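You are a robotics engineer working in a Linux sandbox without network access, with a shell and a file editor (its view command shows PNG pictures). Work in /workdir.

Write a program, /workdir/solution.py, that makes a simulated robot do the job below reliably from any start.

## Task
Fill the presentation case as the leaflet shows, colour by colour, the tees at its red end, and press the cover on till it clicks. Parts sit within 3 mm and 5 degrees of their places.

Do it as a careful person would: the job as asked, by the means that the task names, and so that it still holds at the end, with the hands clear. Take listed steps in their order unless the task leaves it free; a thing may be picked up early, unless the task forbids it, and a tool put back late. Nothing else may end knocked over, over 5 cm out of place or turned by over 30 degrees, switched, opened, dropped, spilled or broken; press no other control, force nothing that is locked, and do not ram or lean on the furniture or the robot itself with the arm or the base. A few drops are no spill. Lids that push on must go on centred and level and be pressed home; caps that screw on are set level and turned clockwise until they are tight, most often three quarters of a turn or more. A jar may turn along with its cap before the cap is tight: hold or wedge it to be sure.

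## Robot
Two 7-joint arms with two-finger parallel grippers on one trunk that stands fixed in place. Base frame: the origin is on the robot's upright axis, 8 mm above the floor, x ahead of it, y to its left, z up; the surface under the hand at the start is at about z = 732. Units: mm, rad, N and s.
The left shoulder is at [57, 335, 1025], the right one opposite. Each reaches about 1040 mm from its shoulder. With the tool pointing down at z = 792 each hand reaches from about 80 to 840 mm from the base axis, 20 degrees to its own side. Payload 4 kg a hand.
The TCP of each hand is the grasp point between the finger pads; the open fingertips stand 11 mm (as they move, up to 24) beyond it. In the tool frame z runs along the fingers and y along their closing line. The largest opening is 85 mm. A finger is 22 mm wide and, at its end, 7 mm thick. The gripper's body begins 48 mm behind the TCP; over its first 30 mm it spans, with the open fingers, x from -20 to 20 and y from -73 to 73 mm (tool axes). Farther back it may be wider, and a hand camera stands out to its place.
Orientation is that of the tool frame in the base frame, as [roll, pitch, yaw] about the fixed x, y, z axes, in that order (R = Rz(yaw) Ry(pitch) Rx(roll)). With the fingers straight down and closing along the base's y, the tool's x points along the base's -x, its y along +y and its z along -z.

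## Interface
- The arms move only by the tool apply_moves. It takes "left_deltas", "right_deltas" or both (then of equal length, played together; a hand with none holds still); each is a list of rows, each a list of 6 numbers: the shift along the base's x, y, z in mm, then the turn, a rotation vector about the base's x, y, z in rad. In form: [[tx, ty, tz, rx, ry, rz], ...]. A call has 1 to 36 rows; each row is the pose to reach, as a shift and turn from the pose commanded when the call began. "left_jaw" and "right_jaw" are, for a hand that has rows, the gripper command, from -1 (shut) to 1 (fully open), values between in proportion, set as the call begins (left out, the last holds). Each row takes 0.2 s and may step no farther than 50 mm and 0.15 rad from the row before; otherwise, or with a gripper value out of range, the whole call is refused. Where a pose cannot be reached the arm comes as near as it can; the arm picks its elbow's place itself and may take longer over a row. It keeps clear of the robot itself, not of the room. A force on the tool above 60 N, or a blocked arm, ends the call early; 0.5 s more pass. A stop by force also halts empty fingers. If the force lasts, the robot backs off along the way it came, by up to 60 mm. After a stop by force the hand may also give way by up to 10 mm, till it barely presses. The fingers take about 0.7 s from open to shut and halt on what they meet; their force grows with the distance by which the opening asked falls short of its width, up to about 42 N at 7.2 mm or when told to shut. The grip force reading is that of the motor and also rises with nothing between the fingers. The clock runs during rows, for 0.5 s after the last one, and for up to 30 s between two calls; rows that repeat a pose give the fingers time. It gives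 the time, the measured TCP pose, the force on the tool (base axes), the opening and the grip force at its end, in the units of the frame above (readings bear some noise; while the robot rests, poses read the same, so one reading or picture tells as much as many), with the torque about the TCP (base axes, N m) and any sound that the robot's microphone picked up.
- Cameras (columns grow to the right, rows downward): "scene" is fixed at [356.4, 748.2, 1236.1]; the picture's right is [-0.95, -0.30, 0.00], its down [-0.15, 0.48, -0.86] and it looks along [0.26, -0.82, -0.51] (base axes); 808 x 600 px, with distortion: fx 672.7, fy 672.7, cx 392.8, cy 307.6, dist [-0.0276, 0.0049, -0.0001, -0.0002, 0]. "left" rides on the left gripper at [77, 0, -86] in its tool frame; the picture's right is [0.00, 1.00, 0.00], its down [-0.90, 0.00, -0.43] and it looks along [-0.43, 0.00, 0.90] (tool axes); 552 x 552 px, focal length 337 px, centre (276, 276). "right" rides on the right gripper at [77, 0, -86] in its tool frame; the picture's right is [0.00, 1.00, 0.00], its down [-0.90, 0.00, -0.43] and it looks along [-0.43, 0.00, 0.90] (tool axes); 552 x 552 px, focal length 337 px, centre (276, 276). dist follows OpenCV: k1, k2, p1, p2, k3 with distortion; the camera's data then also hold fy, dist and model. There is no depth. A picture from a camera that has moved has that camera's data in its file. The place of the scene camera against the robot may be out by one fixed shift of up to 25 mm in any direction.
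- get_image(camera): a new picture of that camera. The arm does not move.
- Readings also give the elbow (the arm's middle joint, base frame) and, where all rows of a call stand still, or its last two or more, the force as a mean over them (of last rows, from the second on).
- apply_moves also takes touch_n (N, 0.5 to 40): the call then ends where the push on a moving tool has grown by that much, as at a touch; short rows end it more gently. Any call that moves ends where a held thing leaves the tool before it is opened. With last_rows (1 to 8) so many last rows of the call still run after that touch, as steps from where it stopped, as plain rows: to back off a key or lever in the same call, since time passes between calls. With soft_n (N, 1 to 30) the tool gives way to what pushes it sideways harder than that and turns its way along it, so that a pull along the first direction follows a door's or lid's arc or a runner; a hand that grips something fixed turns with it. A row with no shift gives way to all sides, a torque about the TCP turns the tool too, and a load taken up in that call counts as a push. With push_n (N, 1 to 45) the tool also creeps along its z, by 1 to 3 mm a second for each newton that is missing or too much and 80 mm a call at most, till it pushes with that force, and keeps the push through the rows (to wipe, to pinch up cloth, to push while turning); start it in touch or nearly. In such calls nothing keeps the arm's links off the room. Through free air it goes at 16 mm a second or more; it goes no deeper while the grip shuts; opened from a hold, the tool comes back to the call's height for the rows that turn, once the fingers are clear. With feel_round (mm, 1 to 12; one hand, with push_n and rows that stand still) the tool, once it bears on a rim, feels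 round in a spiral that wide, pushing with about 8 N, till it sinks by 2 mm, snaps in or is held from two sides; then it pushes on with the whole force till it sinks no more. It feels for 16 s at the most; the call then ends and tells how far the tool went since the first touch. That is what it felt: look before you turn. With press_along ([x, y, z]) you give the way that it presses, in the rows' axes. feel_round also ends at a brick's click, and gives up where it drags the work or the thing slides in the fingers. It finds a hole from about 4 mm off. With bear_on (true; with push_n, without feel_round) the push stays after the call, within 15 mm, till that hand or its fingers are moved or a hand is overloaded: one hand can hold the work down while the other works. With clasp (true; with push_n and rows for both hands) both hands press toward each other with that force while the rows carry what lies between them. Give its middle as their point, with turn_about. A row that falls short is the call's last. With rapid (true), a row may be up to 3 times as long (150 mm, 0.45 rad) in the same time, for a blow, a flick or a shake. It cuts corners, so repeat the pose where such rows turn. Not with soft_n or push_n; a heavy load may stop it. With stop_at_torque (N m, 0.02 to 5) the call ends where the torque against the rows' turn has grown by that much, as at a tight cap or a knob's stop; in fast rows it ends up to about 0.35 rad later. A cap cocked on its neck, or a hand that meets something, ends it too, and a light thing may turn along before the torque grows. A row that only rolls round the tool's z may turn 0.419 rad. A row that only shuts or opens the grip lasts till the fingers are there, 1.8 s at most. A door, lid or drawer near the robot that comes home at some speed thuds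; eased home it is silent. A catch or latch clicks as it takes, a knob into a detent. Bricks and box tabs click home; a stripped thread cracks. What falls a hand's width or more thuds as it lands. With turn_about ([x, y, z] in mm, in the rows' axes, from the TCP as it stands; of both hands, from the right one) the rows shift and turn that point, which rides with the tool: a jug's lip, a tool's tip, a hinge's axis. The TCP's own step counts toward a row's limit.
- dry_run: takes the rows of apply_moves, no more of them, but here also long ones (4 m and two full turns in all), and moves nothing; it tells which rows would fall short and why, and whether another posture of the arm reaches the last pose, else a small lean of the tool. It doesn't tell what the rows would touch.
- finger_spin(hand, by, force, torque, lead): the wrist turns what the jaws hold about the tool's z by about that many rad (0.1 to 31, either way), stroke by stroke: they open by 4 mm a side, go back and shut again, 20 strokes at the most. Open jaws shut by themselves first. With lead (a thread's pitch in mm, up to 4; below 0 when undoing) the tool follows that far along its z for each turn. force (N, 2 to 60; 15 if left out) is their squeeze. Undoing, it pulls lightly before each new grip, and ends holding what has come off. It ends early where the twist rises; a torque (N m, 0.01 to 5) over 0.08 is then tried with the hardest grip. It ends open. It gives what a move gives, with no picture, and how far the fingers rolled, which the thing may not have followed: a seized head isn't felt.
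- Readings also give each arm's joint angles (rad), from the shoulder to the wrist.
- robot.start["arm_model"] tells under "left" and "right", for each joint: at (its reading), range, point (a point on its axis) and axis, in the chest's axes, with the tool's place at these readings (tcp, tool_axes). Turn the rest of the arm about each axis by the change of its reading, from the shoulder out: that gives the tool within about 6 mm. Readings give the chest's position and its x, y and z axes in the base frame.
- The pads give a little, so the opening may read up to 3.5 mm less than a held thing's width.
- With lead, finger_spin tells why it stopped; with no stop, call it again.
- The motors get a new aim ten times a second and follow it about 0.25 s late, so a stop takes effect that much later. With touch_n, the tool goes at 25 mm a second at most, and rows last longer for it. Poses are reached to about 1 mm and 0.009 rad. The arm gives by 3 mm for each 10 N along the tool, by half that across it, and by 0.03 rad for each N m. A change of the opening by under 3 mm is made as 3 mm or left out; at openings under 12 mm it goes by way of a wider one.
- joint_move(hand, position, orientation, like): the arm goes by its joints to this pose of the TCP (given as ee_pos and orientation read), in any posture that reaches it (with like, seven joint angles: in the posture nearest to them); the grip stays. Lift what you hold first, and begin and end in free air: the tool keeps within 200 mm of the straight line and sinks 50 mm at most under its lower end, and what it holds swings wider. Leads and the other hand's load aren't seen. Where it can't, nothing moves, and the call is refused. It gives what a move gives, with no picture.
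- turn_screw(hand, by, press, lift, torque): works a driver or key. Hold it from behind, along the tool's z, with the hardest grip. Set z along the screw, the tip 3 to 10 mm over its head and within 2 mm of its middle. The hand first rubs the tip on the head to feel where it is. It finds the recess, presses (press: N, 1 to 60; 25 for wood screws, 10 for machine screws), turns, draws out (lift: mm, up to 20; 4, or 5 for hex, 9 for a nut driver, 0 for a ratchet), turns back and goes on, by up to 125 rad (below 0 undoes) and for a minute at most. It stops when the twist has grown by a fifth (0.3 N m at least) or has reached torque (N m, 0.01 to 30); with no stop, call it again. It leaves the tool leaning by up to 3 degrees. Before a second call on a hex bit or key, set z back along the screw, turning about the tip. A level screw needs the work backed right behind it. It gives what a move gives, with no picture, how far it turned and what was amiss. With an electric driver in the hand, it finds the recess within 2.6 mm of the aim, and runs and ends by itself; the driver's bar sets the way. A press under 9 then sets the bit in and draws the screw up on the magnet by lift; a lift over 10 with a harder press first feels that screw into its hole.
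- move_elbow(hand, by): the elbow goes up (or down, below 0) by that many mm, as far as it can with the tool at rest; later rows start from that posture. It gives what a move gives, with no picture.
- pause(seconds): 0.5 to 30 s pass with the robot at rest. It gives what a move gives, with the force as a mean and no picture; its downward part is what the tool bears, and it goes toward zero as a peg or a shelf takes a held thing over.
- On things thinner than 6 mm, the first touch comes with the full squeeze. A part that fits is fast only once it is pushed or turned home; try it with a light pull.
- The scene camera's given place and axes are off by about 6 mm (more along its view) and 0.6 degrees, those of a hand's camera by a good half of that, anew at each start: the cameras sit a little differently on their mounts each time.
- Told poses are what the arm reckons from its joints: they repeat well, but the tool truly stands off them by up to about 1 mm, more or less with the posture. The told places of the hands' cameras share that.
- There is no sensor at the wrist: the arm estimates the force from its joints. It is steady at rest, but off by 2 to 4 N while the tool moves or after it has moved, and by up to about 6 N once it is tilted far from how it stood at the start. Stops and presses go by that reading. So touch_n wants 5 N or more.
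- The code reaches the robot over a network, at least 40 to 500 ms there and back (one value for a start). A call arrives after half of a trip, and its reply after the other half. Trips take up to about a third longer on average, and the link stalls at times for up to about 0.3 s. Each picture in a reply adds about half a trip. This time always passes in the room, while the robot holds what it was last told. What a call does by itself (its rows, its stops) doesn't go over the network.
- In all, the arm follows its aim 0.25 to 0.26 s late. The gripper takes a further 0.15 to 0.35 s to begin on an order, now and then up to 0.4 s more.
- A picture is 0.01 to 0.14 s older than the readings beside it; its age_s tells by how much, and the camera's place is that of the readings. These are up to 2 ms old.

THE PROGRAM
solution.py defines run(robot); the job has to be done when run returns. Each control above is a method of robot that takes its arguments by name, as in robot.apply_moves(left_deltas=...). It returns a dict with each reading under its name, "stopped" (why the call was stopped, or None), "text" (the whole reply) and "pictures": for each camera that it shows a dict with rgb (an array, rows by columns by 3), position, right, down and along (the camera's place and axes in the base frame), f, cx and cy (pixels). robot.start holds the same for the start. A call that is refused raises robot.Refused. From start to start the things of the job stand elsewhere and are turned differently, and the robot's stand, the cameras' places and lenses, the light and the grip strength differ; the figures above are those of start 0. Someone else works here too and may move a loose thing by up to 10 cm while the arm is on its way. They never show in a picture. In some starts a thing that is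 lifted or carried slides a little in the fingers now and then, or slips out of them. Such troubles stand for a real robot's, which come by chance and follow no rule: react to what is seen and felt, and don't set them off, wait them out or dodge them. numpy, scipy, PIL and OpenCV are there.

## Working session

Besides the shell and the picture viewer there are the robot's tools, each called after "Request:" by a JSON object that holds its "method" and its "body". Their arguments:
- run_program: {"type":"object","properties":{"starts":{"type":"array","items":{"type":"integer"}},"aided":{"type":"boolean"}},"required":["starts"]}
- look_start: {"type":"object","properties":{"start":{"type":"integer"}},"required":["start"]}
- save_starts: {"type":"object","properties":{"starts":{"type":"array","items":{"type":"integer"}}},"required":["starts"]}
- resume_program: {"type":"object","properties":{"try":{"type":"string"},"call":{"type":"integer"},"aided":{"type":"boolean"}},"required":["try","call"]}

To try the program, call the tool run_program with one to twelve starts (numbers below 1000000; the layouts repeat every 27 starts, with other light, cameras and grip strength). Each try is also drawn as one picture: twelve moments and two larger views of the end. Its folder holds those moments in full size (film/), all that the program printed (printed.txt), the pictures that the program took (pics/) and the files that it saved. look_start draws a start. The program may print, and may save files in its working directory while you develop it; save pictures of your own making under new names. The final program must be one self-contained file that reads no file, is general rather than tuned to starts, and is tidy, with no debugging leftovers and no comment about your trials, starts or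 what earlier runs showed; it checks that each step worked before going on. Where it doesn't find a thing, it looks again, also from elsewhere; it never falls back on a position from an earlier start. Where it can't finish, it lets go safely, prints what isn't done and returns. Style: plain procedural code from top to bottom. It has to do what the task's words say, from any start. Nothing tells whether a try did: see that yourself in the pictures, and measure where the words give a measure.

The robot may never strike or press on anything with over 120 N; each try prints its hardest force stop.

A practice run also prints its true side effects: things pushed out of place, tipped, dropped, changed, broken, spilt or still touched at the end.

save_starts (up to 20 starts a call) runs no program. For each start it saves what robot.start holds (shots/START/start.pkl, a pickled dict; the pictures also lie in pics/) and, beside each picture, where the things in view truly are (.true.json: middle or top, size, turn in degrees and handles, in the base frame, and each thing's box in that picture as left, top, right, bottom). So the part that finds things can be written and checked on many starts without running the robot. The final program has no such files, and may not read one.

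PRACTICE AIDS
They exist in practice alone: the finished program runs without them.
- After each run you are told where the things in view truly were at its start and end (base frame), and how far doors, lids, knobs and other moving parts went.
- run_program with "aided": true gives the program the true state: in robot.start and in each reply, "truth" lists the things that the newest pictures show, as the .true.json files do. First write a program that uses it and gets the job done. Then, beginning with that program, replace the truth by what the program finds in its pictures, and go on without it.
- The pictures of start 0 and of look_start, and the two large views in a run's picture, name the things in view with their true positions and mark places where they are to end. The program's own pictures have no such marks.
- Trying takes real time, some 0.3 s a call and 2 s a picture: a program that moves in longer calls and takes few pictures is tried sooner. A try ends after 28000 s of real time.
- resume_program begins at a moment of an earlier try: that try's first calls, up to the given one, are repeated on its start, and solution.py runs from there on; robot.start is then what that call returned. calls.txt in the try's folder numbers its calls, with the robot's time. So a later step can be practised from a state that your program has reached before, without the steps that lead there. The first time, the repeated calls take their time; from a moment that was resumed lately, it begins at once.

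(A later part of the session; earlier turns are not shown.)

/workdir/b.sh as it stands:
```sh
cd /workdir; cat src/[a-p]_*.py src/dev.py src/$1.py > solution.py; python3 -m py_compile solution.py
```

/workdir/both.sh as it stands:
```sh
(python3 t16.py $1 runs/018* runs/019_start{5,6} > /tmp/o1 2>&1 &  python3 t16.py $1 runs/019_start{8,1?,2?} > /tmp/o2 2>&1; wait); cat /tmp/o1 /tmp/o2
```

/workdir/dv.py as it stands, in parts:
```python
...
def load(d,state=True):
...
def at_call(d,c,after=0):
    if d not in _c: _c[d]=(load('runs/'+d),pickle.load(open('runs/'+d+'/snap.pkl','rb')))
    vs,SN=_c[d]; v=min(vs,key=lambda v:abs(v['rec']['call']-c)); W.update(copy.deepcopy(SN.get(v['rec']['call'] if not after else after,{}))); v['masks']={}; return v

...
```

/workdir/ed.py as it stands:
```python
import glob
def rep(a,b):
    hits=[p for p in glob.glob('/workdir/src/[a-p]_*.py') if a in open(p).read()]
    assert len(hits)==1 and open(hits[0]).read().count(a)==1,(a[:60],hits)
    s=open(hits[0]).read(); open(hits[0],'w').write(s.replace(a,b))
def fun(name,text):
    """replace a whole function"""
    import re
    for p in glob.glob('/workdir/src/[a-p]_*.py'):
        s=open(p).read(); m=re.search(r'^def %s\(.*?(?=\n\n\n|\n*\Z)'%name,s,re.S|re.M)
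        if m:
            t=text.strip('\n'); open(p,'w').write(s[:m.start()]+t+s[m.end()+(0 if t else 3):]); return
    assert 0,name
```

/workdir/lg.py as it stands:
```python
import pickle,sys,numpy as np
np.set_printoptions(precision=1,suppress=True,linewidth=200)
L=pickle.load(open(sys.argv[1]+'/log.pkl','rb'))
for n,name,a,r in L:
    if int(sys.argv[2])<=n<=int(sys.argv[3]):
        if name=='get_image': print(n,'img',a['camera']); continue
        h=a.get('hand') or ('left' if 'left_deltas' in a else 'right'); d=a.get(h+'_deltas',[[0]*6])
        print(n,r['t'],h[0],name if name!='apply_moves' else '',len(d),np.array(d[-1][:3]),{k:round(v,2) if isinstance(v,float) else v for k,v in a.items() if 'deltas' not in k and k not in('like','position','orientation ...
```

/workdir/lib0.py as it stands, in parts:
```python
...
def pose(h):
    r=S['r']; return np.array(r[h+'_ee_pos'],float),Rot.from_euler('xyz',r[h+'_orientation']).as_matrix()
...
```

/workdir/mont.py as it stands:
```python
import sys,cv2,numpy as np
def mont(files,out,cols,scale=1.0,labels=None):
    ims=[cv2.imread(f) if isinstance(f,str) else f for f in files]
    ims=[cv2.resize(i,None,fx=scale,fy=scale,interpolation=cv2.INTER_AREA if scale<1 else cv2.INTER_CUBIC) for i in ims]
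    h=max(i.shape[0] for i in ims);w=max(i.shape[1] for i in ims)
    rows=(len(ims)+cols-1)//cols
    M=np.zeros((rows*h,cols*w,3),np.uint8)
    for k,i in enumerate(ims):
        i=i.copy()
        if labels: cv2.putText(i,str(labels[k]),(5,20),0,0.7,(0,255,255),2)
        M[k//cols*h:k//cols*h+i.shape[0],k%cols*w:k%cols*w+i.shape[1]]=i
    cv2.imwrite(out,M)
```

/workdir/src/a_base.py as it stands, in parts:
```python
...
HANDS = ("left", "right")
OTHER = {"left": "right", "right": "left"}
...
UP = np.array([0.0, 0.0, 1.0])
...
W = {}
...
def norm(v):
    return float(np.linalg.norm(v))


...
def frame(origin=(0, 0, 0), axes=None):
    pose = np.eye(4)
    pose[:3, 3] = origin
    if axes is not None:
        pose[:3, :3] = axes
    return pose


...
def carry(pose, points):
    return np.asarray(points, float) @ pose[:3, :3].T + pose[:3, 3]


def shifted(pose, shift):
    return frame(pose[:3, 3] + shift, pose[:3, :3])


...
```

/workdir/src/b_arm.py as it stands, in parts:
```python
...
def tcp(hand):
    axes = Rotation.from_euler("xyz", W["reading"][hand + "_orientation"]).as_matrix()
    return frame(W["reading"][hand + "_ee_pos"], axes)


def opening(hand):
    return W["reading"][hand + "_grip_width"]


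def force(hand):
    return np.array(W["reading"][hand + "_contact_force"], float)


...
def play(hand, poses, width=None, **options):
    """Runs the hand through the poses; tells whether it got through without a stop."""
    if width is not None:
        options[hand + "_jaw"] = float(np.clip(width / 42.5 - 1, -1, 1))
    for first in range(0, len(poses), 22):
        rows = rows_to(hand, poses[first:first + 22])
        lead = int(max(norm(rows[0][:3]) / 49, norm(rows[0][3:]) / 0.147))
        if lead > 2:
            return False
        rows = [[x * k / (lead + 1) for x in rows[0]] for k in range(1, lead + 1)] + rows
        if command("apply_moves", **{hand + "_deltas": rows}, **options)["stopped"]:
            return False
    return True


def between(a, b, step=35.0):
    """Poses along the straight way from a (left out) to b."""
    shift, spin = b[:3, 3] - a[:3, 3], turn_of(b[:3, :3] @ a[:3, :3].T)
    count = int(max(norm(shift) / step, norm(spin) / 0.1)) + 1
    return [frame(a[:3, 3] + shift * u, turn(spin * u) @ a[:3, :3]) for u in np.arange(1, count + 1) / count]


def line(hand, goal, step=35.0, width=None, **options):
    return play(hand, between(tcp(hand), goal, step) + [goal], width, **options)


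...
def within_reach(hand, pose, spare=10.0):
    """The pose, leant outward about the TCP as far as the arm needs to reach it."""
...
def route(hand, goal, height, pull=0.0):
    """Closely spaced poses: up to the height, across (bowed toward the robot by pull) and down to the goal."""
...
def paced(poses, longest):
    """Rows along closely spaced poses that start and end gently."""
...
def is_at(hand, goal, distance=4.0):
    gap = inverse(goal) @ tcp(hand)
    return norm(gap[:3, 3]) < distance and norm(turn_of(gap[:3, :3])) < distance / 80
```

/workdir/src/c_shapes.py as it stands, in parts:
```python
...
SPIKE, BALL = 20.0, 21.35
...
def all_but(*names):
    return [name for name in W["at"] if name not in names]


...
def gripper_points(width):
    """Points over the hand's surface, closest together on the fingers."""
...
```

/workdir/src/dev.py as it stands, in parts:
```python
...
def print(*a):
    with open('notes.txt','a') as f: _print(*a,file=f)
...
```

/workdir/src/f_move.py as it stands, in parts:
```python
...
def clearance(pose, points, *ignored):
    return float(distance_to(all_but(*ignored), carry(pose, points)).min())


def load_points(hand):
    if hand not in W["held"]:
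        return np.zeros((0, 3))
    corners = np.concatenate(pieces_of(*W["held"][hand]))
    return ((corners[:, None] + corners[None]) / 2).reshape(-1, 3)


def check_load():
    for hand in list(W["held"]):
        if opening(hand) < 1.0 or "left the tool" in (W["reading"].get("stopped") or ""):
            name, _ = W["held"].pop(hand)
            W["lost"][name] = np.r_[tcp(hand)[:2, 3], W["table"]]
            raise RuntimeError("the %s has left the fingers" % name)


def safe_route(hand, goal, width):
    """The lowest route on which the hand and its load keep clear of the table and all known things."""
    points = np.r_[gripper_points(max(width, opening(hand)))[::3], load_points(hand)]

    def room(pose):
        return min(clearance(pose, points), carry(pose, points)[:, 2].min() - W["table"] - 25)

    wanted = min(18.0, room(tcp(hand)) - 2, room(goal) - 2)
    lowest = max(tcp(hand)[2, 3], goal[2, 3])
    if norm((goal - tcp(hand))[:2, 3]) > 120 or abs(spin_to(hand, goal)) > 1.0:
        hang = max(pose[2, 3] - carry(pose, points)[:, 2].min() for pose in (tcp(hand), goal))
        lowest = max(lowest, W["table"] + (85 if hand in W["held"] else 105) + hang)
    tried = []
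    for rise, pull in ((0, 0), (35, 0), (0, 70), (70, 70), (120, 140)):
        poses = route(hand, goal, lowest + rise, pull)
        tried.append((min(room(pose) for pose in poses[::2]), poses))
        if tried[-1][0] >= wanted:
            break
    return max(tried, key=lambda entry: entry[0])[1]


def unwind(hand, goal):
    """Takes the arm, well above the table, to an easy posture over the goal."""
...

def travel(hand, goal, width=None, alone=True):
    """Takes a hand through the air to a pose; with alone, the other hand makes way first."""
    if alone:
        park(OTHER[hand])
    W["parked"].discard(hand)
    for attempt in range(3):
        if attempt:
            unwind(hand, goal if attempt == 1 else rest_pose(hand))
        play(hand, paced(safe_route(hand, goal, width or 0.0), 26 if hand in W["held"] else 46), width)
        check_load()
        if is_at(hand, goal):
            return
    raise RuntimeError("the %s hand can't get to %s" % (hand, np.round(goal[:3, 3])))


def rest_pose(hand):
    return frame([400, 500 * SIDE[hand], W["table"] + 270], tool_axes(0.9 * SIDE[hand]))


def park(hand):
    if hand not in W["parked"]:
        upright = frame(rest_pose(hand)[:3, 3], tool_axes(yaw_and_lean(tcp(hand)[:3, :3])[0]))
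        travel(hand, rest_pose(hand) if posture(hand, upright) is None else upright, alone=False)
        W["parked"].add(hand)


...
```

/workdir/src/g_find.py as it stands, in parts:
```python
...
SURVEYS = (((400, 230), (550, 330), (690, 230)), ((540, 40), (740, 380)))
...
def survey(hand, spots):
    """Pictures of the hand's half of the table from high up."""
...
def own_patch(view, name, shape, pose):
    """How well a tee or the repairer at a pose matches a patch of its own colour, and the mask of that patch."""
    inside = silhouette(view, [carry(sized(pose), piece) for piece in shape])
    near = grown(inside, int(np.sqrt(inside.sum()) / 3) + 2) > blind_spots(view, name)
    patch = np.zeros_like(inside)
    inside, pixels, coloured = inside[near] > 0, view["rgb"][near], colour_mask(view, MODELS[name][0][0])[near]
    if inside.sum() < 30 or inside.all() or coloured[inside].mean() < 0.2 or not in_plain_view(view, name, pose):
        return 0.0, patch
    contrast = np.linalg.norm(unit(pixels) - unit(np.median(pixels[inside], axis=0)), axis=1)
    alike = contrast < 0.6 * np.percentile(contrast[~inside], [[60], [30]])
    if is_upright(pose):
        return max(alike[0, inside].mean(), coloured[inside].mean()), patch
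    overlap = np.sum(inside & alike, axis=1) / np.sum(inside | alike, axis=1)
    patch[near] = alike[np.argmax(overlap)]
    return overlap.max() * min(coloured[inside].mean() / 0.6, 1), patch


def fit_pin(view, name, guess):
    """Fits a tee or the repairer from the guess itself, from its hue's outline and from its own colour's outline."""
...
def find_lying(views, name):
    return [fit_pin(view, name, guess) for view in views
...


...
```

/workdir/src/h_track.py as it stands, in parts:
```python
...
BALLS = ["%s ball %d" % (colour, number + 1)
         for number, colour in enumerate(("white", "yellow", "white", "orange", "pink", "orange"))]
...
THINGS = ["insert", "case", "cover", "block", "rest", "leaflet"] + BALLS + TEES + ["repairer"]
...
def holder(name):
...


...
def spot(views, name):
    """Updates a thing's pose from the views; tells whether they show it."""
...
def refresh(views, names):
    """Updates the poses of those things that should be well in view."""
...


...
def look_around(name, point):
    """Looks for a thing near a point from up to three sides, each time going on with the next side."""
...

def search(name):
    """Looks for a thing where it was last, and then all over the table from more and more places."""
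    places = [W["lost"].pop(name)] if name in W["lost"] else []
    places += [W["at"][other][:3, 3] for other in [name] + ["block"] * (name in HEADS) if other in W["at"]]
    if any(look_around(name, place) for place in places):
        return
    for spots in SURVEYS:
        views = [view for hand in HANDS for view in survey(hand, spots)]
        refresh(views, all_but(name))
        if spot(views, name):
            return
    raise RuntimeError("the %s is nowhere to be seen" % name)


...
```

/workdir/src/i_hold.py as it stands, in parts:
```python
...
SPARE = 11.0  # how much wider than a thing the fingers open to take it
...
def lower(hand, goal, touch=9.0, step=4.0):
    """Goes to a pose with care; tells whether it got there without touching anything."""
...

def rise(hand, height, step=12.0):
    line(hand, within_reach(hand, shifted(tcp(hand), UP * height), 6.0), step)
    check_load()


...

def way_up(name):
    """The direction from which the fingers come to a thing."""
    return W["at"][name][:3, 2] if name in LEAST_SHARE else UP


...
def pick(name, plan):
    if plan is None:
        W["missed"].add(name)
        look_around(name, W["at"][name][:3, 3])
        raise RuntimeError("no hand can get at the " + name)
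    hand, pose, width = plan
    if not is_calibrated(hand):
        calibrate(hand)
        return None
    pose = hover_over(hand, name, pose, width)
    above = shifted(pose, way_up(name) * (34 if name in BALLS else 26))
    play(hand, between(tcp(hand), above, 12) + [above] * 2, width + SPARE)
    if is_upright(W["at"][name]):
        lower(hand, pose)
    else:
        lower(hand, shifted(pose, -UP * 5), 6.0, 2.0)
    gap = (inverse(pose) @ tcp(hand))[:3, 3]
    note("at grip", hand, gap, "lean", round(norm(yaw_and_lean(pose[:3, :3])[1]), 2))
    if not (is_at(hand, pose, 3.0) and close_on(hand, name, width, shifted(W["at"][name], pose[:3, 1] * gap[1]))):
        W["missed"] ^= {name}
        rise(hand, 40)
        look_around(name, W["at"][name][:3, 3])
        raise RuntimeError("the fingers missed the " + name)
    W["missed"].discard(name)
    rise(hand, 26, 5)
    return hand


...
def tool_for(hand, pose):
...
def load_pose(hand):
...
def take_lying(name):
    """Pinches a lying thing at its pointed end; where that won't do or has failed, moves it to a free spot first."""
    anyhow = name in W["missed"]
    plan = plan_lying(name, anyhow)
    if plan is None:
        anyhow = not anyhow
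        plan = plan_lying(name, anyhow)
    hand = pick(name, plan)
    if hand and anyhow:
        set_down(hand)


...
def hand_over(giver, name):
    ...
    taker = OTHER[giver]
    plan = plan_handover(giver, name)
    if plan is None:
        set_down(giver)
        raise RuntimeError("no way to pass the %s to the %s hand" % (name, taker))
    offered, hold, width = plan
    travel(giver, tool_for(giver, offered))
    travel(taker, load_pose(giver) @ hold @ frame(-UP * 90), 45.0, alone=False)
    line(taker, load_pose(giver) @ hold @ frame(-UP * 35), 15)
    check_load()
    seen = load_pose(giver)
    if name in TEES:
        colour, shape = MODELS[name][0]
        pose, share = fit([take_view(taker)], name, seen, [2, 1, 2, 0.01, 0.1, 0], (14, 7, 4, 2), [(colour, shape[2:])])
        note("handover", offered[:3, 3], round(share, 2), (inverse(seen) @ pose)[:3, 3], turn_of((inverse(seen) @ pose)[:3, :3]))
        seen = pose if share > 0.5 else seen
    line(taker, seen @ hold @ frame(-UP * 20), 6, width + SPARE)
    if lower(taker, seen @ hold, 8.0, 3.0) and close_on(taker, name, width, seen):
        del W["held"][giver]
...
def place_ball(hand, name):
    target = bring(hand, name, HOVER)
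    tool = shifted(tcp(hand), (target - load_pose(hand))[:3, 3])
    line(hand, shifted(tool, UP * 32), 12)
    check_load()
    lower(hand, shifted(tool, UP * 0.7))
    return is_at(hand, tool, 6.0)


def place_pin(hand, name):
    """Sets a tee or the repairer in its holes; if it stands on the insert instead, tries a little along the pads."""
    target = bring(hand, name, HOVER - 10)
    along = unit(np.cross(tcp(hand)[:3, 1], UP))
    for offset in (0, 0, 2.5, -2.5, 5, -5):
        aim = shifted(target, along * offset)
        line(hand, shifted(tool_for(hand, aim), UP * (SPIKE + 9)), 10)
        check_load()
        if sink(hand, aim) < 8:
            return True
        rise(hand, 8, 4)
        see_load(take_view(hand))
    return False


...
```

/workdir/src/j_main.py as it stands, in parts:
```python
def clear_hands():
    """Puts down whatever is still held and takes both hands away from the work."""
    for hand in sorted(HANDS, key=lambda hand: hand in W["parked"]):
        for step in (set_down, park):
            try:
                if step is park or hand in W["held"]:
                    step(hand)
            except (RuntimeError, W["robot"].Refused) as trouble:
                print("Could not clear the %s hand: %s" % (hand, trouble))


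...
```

```bash
cd /workdir && cp -r src src_bak5 && cat > tmp/e.py <<'E'
from ed import *
rep('''    overlap = np.sum(inside & alike, axis=1) / np.sum(inside | alike, axis=1)
''','''    # A shadow may have the same colour, but it is darker.
    alike = np.r_[alike, alike & (pixels.max(axis=1) > 0.6 * np.median(pixels[inside].max(axis=1)))]
    overlap = np.sum(inside & alike, axis=1) / np.sum(inside | alike, axis=1)
''')
rep('''        if lead > 2:
''','''        if lead > 2 or (first and norm(force(hand)) > 25):
''')
fun('safe_route','''
def free_height(pose, points):
    """The TCP's height from which on the hand and its load pass over all loose things, wherever they stand."""
    tallest = W["table"] + (82 if holder("cover") else 102)
    return pose[2, 3] + max(tallest - carry(pose, points)[:, 2].min(), 0.0)


def safe_route(hand, goal, points):
    """The lowest route on which the hand and its load keep clear of all known things."""
    wanted = min(18.0, clearance(tcp(hand), points) - 2, clearance(goal, points) - 2)
    lowest = max(free_height(tcp(hand), points), free_height(goal, points))
    tried = []
    for extra, pull in ((0, 0), (35, 0), (0, 70), (70, 70), (120, 140)):
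        poses = route(hand, goal, lowest + extra, pull)
        tried.append((min(clearance(pose, points) for pose in poses[::2]), poses))
        if tried[-1][0] >= wanted:
            break
    return max(tried, key=lambda entry: entry[0])[1]


def rise(hand, height, step=12.0):
    line(hand, within_reach(hand, shifted(tcp(hand), UP * height), 6.0), step)
    check_load()


def back_off(hand, distance):
    line(hand, tcp(hand) @ frame(-UP * distance), 12)
    check_load()


def come_down(hand, goal, width=None):
    """Goes slowly through what should be free air; after a touch, looks over the table afresh."""
    start = tcp(hand)
    free = line(hand, goal, 5, width, touch_n=12)
    check_load()
    if not free:
        line(hand, start, 12)
        look_over(SURVEYS[0])
        raise RuntimeError("the %s hand met something on its way down" % hand)
''')
s=open('src/i_hold.py').read()
a=s.index('def rise('); b=s.index('def way_up(')
open('src/i_hold.py','w').write(s[:a]+s[b:])
fun('travel','''
def travel(hand, goal, width=None, alone=True):
    """Takes a hand through the air to a pose; with alone, the other hand makes way first."""
    if alone:
        park(OTHER[hand])
    W["parked"].discard(hand)
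    points = np.r_[gripper_points(max(width or 0.0, opening(hand)))[::3], load_points(hand)]
    for attempt in range(3):
        if attempt:
            unwind(hand, goal if attempt == 1 else rest_pose(hand))
        poses = safe_route(hand, goal, points)
        while poses[-1][2, 3] < free_height(goal, points) - 4:
            poses.pop()
        play(hand, paced(poses, 26 if hand in W["held"] else 46), width)
        check_load()
        if poses[-1][2, 3] > goal[2, 3] + 1 and is_at(hand, poses[-1], 25.0):
            come_down(hand, goal)
        if is_at(hand, goal):
            return
    raise RuntimeError("the %s hand can't get to %s" % (hand, np.round(goal[:3, 3])))
''')
rep('''def search(name):''','''def look_over(spots):
    """Surveys the table with both hands and updates what is known; gives the views."""
    views = [view for hand in HANDS for view in survey(hand, spots)]
    refresh(views, THINGS)
    return views


def search(name):''')
rep('''    if any(look_around(name, place) for place in places):
        return
    for spots in SURVEYS:
        views = [view for hand in HANDS for view in survey(hand, spots)]
        refresh(views, all_but(name))
        if spot(views, name):
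            return
    raise RuntimeError("the %s is nowhere to be seen" % name)
''','''    if not (any(look_around(name, place) for place in places)
            or any(spot(look_over(spots), name) for spots in SURVEYS)):
        raise RuntimeError("the %s is nowhere to be seen" % name)
''')
rep('''    above = shifted(pose, way_up(name) * (34 if name in BALLS else 26))
    play(hand, between(tcp(hand), above, 12) + [above] * 2, width + SPARE)
''','''    come_down(hand, shifted(pose, way_up(name) * (34 if name in BALLS else 26)), width + SPARE)
''')
rep('''        rise(hand, 40)
        look_around(name, W["at"][name][:3, 3])
''','''        rise(hand, 40)
        if norm(gap) > 8:
            look_over(SURVEYS[0])
        look_around(name, W["at"][name][:3, 3])
''')
rep('''    anyhow = name in W["missed"]
''','''    search("cover")  # the hands will be working below its top
    anyhow = name in W["missed"]
''')
rep('''    line(taker, load_pose(giver) @ hold @ frame(-UP * 35), 15)
    check_load()
''','''    come_down(taker, load_pose(giver) @ hold @ frame(-UP * 35))
''')
rep('''    line(hand, shifted(tool, UP * 32), 12)
    check_load()
    lower(hand, shifted(tool, UP * 0.7))
''','''    lower(hand, shifted(tool, UP * 0.7))
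''')
rep('''        line(hand, shifted(tool_for(hand, aim), UP * (SPIKE + 9)), 10)
        check_load()
''','''        come_down(hand, shifted(tool_for(hand, aim), UP * (SPIKE + 9)))
''')
rep('''        for step in (set_down, park):''','''        for step in (set_down, set_down, park):''')
E
./py tmp/e.py && sh b.sh x5 && ./py lg.py runs/028_start114 196 222; ./py lg.py runs/028_start116 270 283; grep -A12 "= cover" runs/028_start116/notes.txt | cut -c1-150; (bash both.sh tees > tmp/tees_after.txt 2>&1 &)
```

```text
196 426.1 l  4 [0. 0. 0.] {'left_jaw': -1.0} [447.3, -142.7, 775.3] F [1.9, -1.4, -0.5] w 5.3 41.6 
197 428.2 l  7 [ 0.  0. 26.] {} [447.6, -142.5, 801.0] F [2.0, 0.5, -1.1] w 5.3 41.5 
198 435.5 l  22 [-91.4  53.2  29.5] {} [356.3, -89.7, 830.5] F [3.1, 0.0, 0.5] w 5.3 41.8 
199 440.7 r  22 [  0.3 233.8   0. ] {'right_jaw': 0.06} [400.0, -266.7, 1017.8] F [-0.1, -0.8, -0.1] w 45.3 0.1 
200 443.4 r  10 [  -0.1   74.  -105. ] {'right_jaw': 0.06} [400.1, -192.7, 913.0] F [-2.0, -1.6, 0.9] w 45.3 0.0 
201 445.1 r  5 [-15.1  36.  -39. ] {} [384.5, -156.5, 874.6] F [-1.0, -1.0, 0.9] w 45.3 0.0 
202 img right
203 447.0 r  4 [ -2.6   6.3 -11.7] {'right_jaw': -0.46} [382.7, -150.5, 862.5] F [-1.4, -1.5, 3.0] w 23.2 0.2 
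204 449.3 r  8 [ -6.4  13.8 -13.2] {'touch_n': 8.0} [375.7, -136.6, 849.5] F [-1.2, -0.9, 0.7] w 23.2 0.0 
205 451.4 r  4 [0. 0. 0.] {'right_jaw': -1.0} [375.9, -136.8, 849.6] F [-0.4, -0.4, 0.8] w 12.0 45.0 
206 453.6 l  4 [0. 0. 0.] {'left_jaw': -0.48} [356.1, -89.7, 830.6] F [2.5, 0.0, 0.6] w 22.1 0.0 
207 456.1 l  9 [-19.3  45.7  75.1] {} [337.2, -44.1, 905.8] F [3.6, -1.4, -0.8] w 22.1 0.0 
208 458.0 r  6 [ 14.2 -33.9  33.9] {} [390.5, -170.7, 883.7] F [-2.0, -0.9, 1.2] w 12.0 45.0 
209 463.6 l  22 [ 25.6 221.4 113.3] {} [362.8, 177.9, 1019.3] F [2.3, -2.1, -0.8] w 22.1 0.0 
210 469.4 l  22 [ 30.3 262.3  -0.5] {} [392.8, 440.4, 1018.4] F [2.2, 0.9, 0.1] w 22.1 0.2 
211 470.7 l  6 [ 7.2 59.6  0.4] {} [395.5, 468.3, 1018.1] F [1.3, -1.5, 1.1] w 22.1 0.0 
212 471.9 l  2 [0. 0. 0.] {} [395.5, 468.4, 1018.4] F [1.2, -1.5, 1.0] w 22.1 0.0 
213 483.6 l joint_move 1 [0 0 0] {'hand': 'left'} [400.2, 500.3, 1019.0] F [2.2, 0.4, -0.6] w 22.1 0.1 
214 484.9 l  3 [-0.2 -0.3 -0.2] {} [400.2, 500.2, 1018.9] F [2.1, 0.4, -0.6] w 22.1 0.0 
215 488.7 r  15 [ 88.4 207.3 -14.6] {} [478.4, 37.2, 869.0] F [0.2, 0.9, 0.0] w 12.0 44.6 
216 img right
217 490.8 r  4 [ -0.6   0.3 -20.8] {} [477.6, 37.3, 847.5] F [-1.4, -0.3, -1.2] w 12.0 44.6 
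218 494.7 r  20 [  0.2   0.2 -37.3] {'touch_n': 8} [477.7, 37.9, 822.1] F [-0.2, 2.0, 2.9] w 12.0 44.8 stopped in row 16 (right hand): the force on the tool changed by as much as was asked; the commanded pose now lies on the row's line, as far along as the tool got
219 496.4 r  4 [0. 0. 0.] {'right_jaw': -0.58} [477.7, 37.9, 822.1] F [-0.5, 2.2, 2.5] w 18.4 0.0 
220 498.7 r  8 [ 0.  0. 60.] {} [477.6, 37.7, 881.8] F [-0.7, 1.8, -1.2] w 18.4 0.0 
221 501.1 r  4 [0. 0. 0.] {'right_jaw': 1.0} [477.6, 37.7, 881.8] F [-0.7, 1.9, -1.2] w 84.9 0.0 
222 img right
270 635.9 r  7 [ 0.  0. 26.] {} [458.2, -281.5, 874.7] F [-0.5, 0.7, -5.7] w 13.9 39.5 
271 640.5 r  18 [ 57.3 281.4  60.7] {} [515.4, 0.5, 934.7] F [-0.6, 0.4, -2.8] w 13.9 40.1 
272 img right
273 644.0 r  10 [ -7.7  -9.  -41.1] {'touch_n': 9} [508.2, -9.3, 893.5] F [0.6, 0.9, -3.1] w 13.9 39.7 
274 646.2 r  7 [ -0.5   0.8 -11.4] {'touch_n': 8} [507.4, -8.5, 882.9] F [-0.9, 0.7, -2.9] w 13.9 39.7 
275 648.1 r  5 [ 5.7  3.5 -0.8] {'touch_n': 14} [511.9, -4.6, 881.3] F [-3.9, -0.5, -3.0] w 13.9 39.8 
276 650.3 r  7 [ 5.5  4.6 -8.4] {'touch_n': 12} [518.2, 0.3, 873.0] F [-4.1, -0.3, -2.0] w 13.9 39.9 
277 651.8 r  3 [-2.2 -1.2 -3.1] {'touch_n': 12} [516.5, -1.0, 870.6] F [-3.2, 1.7, -2.8] w 13.9 39.4 
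278 654.4 r  11 [ -0.5   0.1 -19.7] {'touch_n': 8} [517.0, -0.8, 862.1] F [-1.9, 1.2, -1.4] w 13.9 39.7 stopped in row 9 (right hand): the force on the tool changed by as much as was asked; the commanded pose now lies on the row's line, as far along as the tool got
279 658.8 r  18 [  0.   0. -20.] {'touch_n': 38} [517.6, 0.2, 861.2] F [-4.0, -2.3, 28.6] w 13.9 39.4 
280 663.5 r  19 [0. 0. 0.] {} [517.7, -0.3, 856.3] F [-2.0, -0.6, 21.4] w 13.9 39.8 
281 665.9 r  4 [0. 0. 0.] {'right_jaw': -0.44} [517.6, -0.4, 856.3] F [-1.4, 1.2, -0.8] w 23.6 0.0 
282 668.3 r  8 [ 0.  0. 60.] {} [516.0, -1.0, 902.1] F [-1.2, 1.6, -1.2] w 23.6 0.1 
283 672.4 r  16 [-116.  -499.   116.5] {} [400.0, -500.6, 1018.4] F [-0.7, -0.5, -0.5] w 23.6 0.0 
  263 ===== cover 617.6
  268 at grip right [-0.02 -0.52  0.18] lean 0.0
  272 load 0.93 [ 1.35  0.08 -0.47] [ 3.13  5.94 -3.27]
  272 through cover 0.87 [-0.16 -0.24  0.  ]
  272 seat moved [-0.16 -0.24  0.  ]
  [278] ['stopped in row 9 (right hand): TOUCH']
  278 left above [1.55 0.37 2.17] [-1.9  1.2 -1.4]
  [280] ['heard: snap']
  280 pressed [ 4.29  0.44 -3.61] {'snap'}
The case is filled and its cover has clicked home.
  283 END 672.4
```

```bash
cd /workdir && cat > tmp/x.py <<'E'
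import pickle,glob,numpy as np
L=pickle.load(open('runs/028_start116/log.pkl','rb'))
for n,name,a,r in L:
    if n in (279,280,281): print(n,[l for l in r['text'].split('\n') if not l.startswith(('left','chest'))])
for d in sorted(glob.glob('runs/02[78]_*')):
    L=pickle.load(open(d+'/log.pkl','rb'))
    for i,(n,name,a,r) in enumerate(L):
        if a.get('touch_n')==38:
            h='left' if 'left_deltas' in a else 'right'
            z0=L[i-1][3][h+'_ee_pos'][2]
            print(d[5:],h[0],round(L[i-1][3][h+'_contact_force'][2]),[(round(x[3][h+'_ee_pos'][2]-z0,1),round(x[3][h+'_contact_force'][2]),'S'*('snap' in x[3]['text'])+'T'*bool(x[3]['stopped'])) for x in L[i:i+4]])
E
python3 tmp/x.py
```

```text
279 ['t: 658.8', 'right_ee_pos: [517.6, 0.2, 861.2]', 'right_orientation: [3.131, 0.012, 2.934]', 'right_contact_force: [-4.0, -2.3, 28.6]', 'right_wrist_torque: [-0.35, 0.1, -0.16]', 'right_grip_width: 13.9', 'right_grip_force: 39.4', 'right_joint angles: [0.127, 1.04, -1.112, 1.323, 0.934, 1.311, 1.691]', 'right_elbow: [417.9, -293.1, 1243.1]', "right joints allow a turn about the tool's z of: [5.934, -1.396]"]
280 ['t: 663.5', 'right_ee_pos: [517.7, -0.3, 856.3]', 'right_orientation: [3.131, 0.028, 2.936]', 'right_contact_force: [-2.0, -0.6, 21.4]', 'right_wrist_torque: [-0.46, -0.44, -0.1]', 'right_grip_width: 13.9', 'right_grip_force: 39.8', 'right_joint angles: [0.131, 1.035, -1.098, 1.344, 0.944, 1.286, 1.677]', 'right_elbow: [417.0, -292.1, 1244.8]', "right joints allow a turn about the tool's z of: [5.934, -1.396]", 'heard: snap']
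281 ['t: 665.9', 'right_ee_pos: [517.6, -0.4, 856.3]', 'right_orientation: [3.131, 0.028, 2.936]', 'right_contact_force: [-1.4, 1.2, -0.8]', 'right_mean force: [-1.18, 1.29, -1.06]', 'right_wrist_torque: [-0.21, -0.35, -0.02]', 'right_grip_width: 23.6', 'right_grip_force: 0.0', 'right_joint angles: [0.133, 1.033, -1.094, 1.344, 0.942, 1.286, 1.677]', 'right_elbow: [416.0, -290.9, 1245.0]', "right joints allow a turn about the tool's z of: [5.934, -1.396]"]
027_start100 r -3 [(-1.2, 29, 'S'), (-1.2, -2, ''), (40.3, -1, ''), (160.6, 2, '')]
027_start101 r 0 [(-0.7, 26, ''), (-1.3, 25, 'S'), (-1.3, 2, ''), (40.2, -1, '')]
027_start102 r -2 [(-1.3, -4, 'ST'), (-1.3, 0, ''), (58.5, -1, ''), (156.6, 0, '')]
027_start103 r 0 [(-1.4, 27, 'S'), (-1.3, 2, ''), (39.3, 2, ''), (159.8, 2, '')]
027_start105 r -3 [(-1.7, 29, 'S'), (-1.7, -2, ''), (39.6, -1, ''), (161.1, 0, '')]
027_start106 r 0 [(-1.4, 32, 'S'), (-1.4, 2, ''), (39.6, 1, ''), (160.6, 2, '')]
027_start107 r -2 [(-1.3, 28, 'S'), (-1.3, 0, ''), (39.5, 1, ''), (162.3, -2, '')]
027_start108 r -1 [(-1.3, 30, 'S'), (-1.2, 0, ''), (40.6, -2, ''), (159.2, 0, '')]
027_start109 r -1 [(-1.4, 34, 'S'), (-1.3, 0, ''), (39.7, -1, ''), (157.4, 1, '')]
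027_start110 r -4 [(-0.5, 26, ''), (-1.4, 23, 'S'), (-1.4, -2, ''), (40.2, -1, '')]
027_start111 r 0 [(-1.2, 33, 'S'), (-1.1, 2, ''), (40.3, 0, ''), (160.3, 0, '')]
028_start112 r -1 [(-1.7, 31, 'S'), (-1.6, 0, ''), (39.8, 0, ''), (156.6, -1, '')]
028_start113 r -1 [(-0.6, 26, ''), (-3.9, 23, 'S'), (-3.9, 1, ''), (40.7, 0, '')]
028_start114 r -2 [(-1.3, 25, 'S'), (-1.4, 0, ''), (40.2, 0, ''), (154.1, 0, '')]
028_start115 r -3 [(-1.4, 28, 'S'), (-1.4, -1, ''), (40.2, -2, ''), (157.9, -1, '')]
028_start116 r -1 [(-0.9, 29, ''), (-5.8, 21, 'S'), (-5.8, -1, ''), (40.0, -1, '')]
028_start117 r 0 [(-1.5, 26, 'S'), (-1.5, 2, ''), (40.2, 0, ''), (162.2, 2, '')]
028_start118 l 0 [(-1.5, 26, 'S'), (-1.5, 1, ''), (39.6, -1, ''), (159.1, 0, '')]
028_start119 r -3 [(-1.3, 25, 'S'), (-1.3, -1, ''), (39.9, -2, ''), (162.1, -2, '')]
028_start120 r -1 [(-1.2, 29, 'S'), (-1.1, 1, ''), (40.5, 0, ''), (156.2, 1, '')]
028_start121 r -3 [(-1.5, 30, 'S'), (-1.4, -1, ''), (40.4, 0, ''), (158.6, 1, '')]
028_start122 r -1 [(-1.5, 29, 'S'), (-1.5, 0, ''), (39.9, 0, ''), (157.9, 3, '')]
028_start131 r 0 [(-1.0, 24, ''), (-2.0, 24, 'S'), (-2.0, 0, ''), (39.7, 0, '')]
```

```bash
cd /workdir && for i in $(seq 56); do [ -s tmp/tees_after.txt ] && break; sleep 10; done; cat tmp/tees_after.txt; cat > tmp/x.py <<'E'
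from dv import *
for c in (180,184,186,191):
    v=at_call('028_start122',c,c-1); n='blue tee'; P=W['at'][n]
    print(c,fit_pin(v,n,P)[1],[round(s,2) for _,s in find_lying([v],n)])
E
./py tmp/x.py
```

```text
[(('blue tee', 'hit'), 86), (('blue tee', 'miss'), 0), (('pink tee', 'hit'), 89), (('pink tee', 'miss'), 0), (('red tee', 'hit'), 70), (('red tee', 'miss'), 1), (('yellow tee', 'false'), 1), (('yellow tee', 'hit'), 72), (('yellow tee', 'miss'), 0)]
['018_2:28:red']
018_start17 61 yellow tee False [ 755. -401.  777.] False
[(('blue tee', 'hit'), 122), (('blue tee', 'miss'), 0), (('pink tee', 'hit'), 96), (('pink tee', 'miss'), 0), (('red tee', 'hit'), 64), (('red tee', 'miss'), 0), (('yellow tee', 'hit'), 61), (('yellow tee', 'miss'), 0)]
[]
180 0.7423015446150583 [np.float64(0.3), np.float64(0.74)]
184 0.7273749796504314 [np.float64(0.32), np.float64(0.37)]
186 0.5683338909334226 [np.float64(0.32), np.float64(0.57)]
191 0.7891978609625668 [np.float64(0.27), np.float64(0.79)]
```

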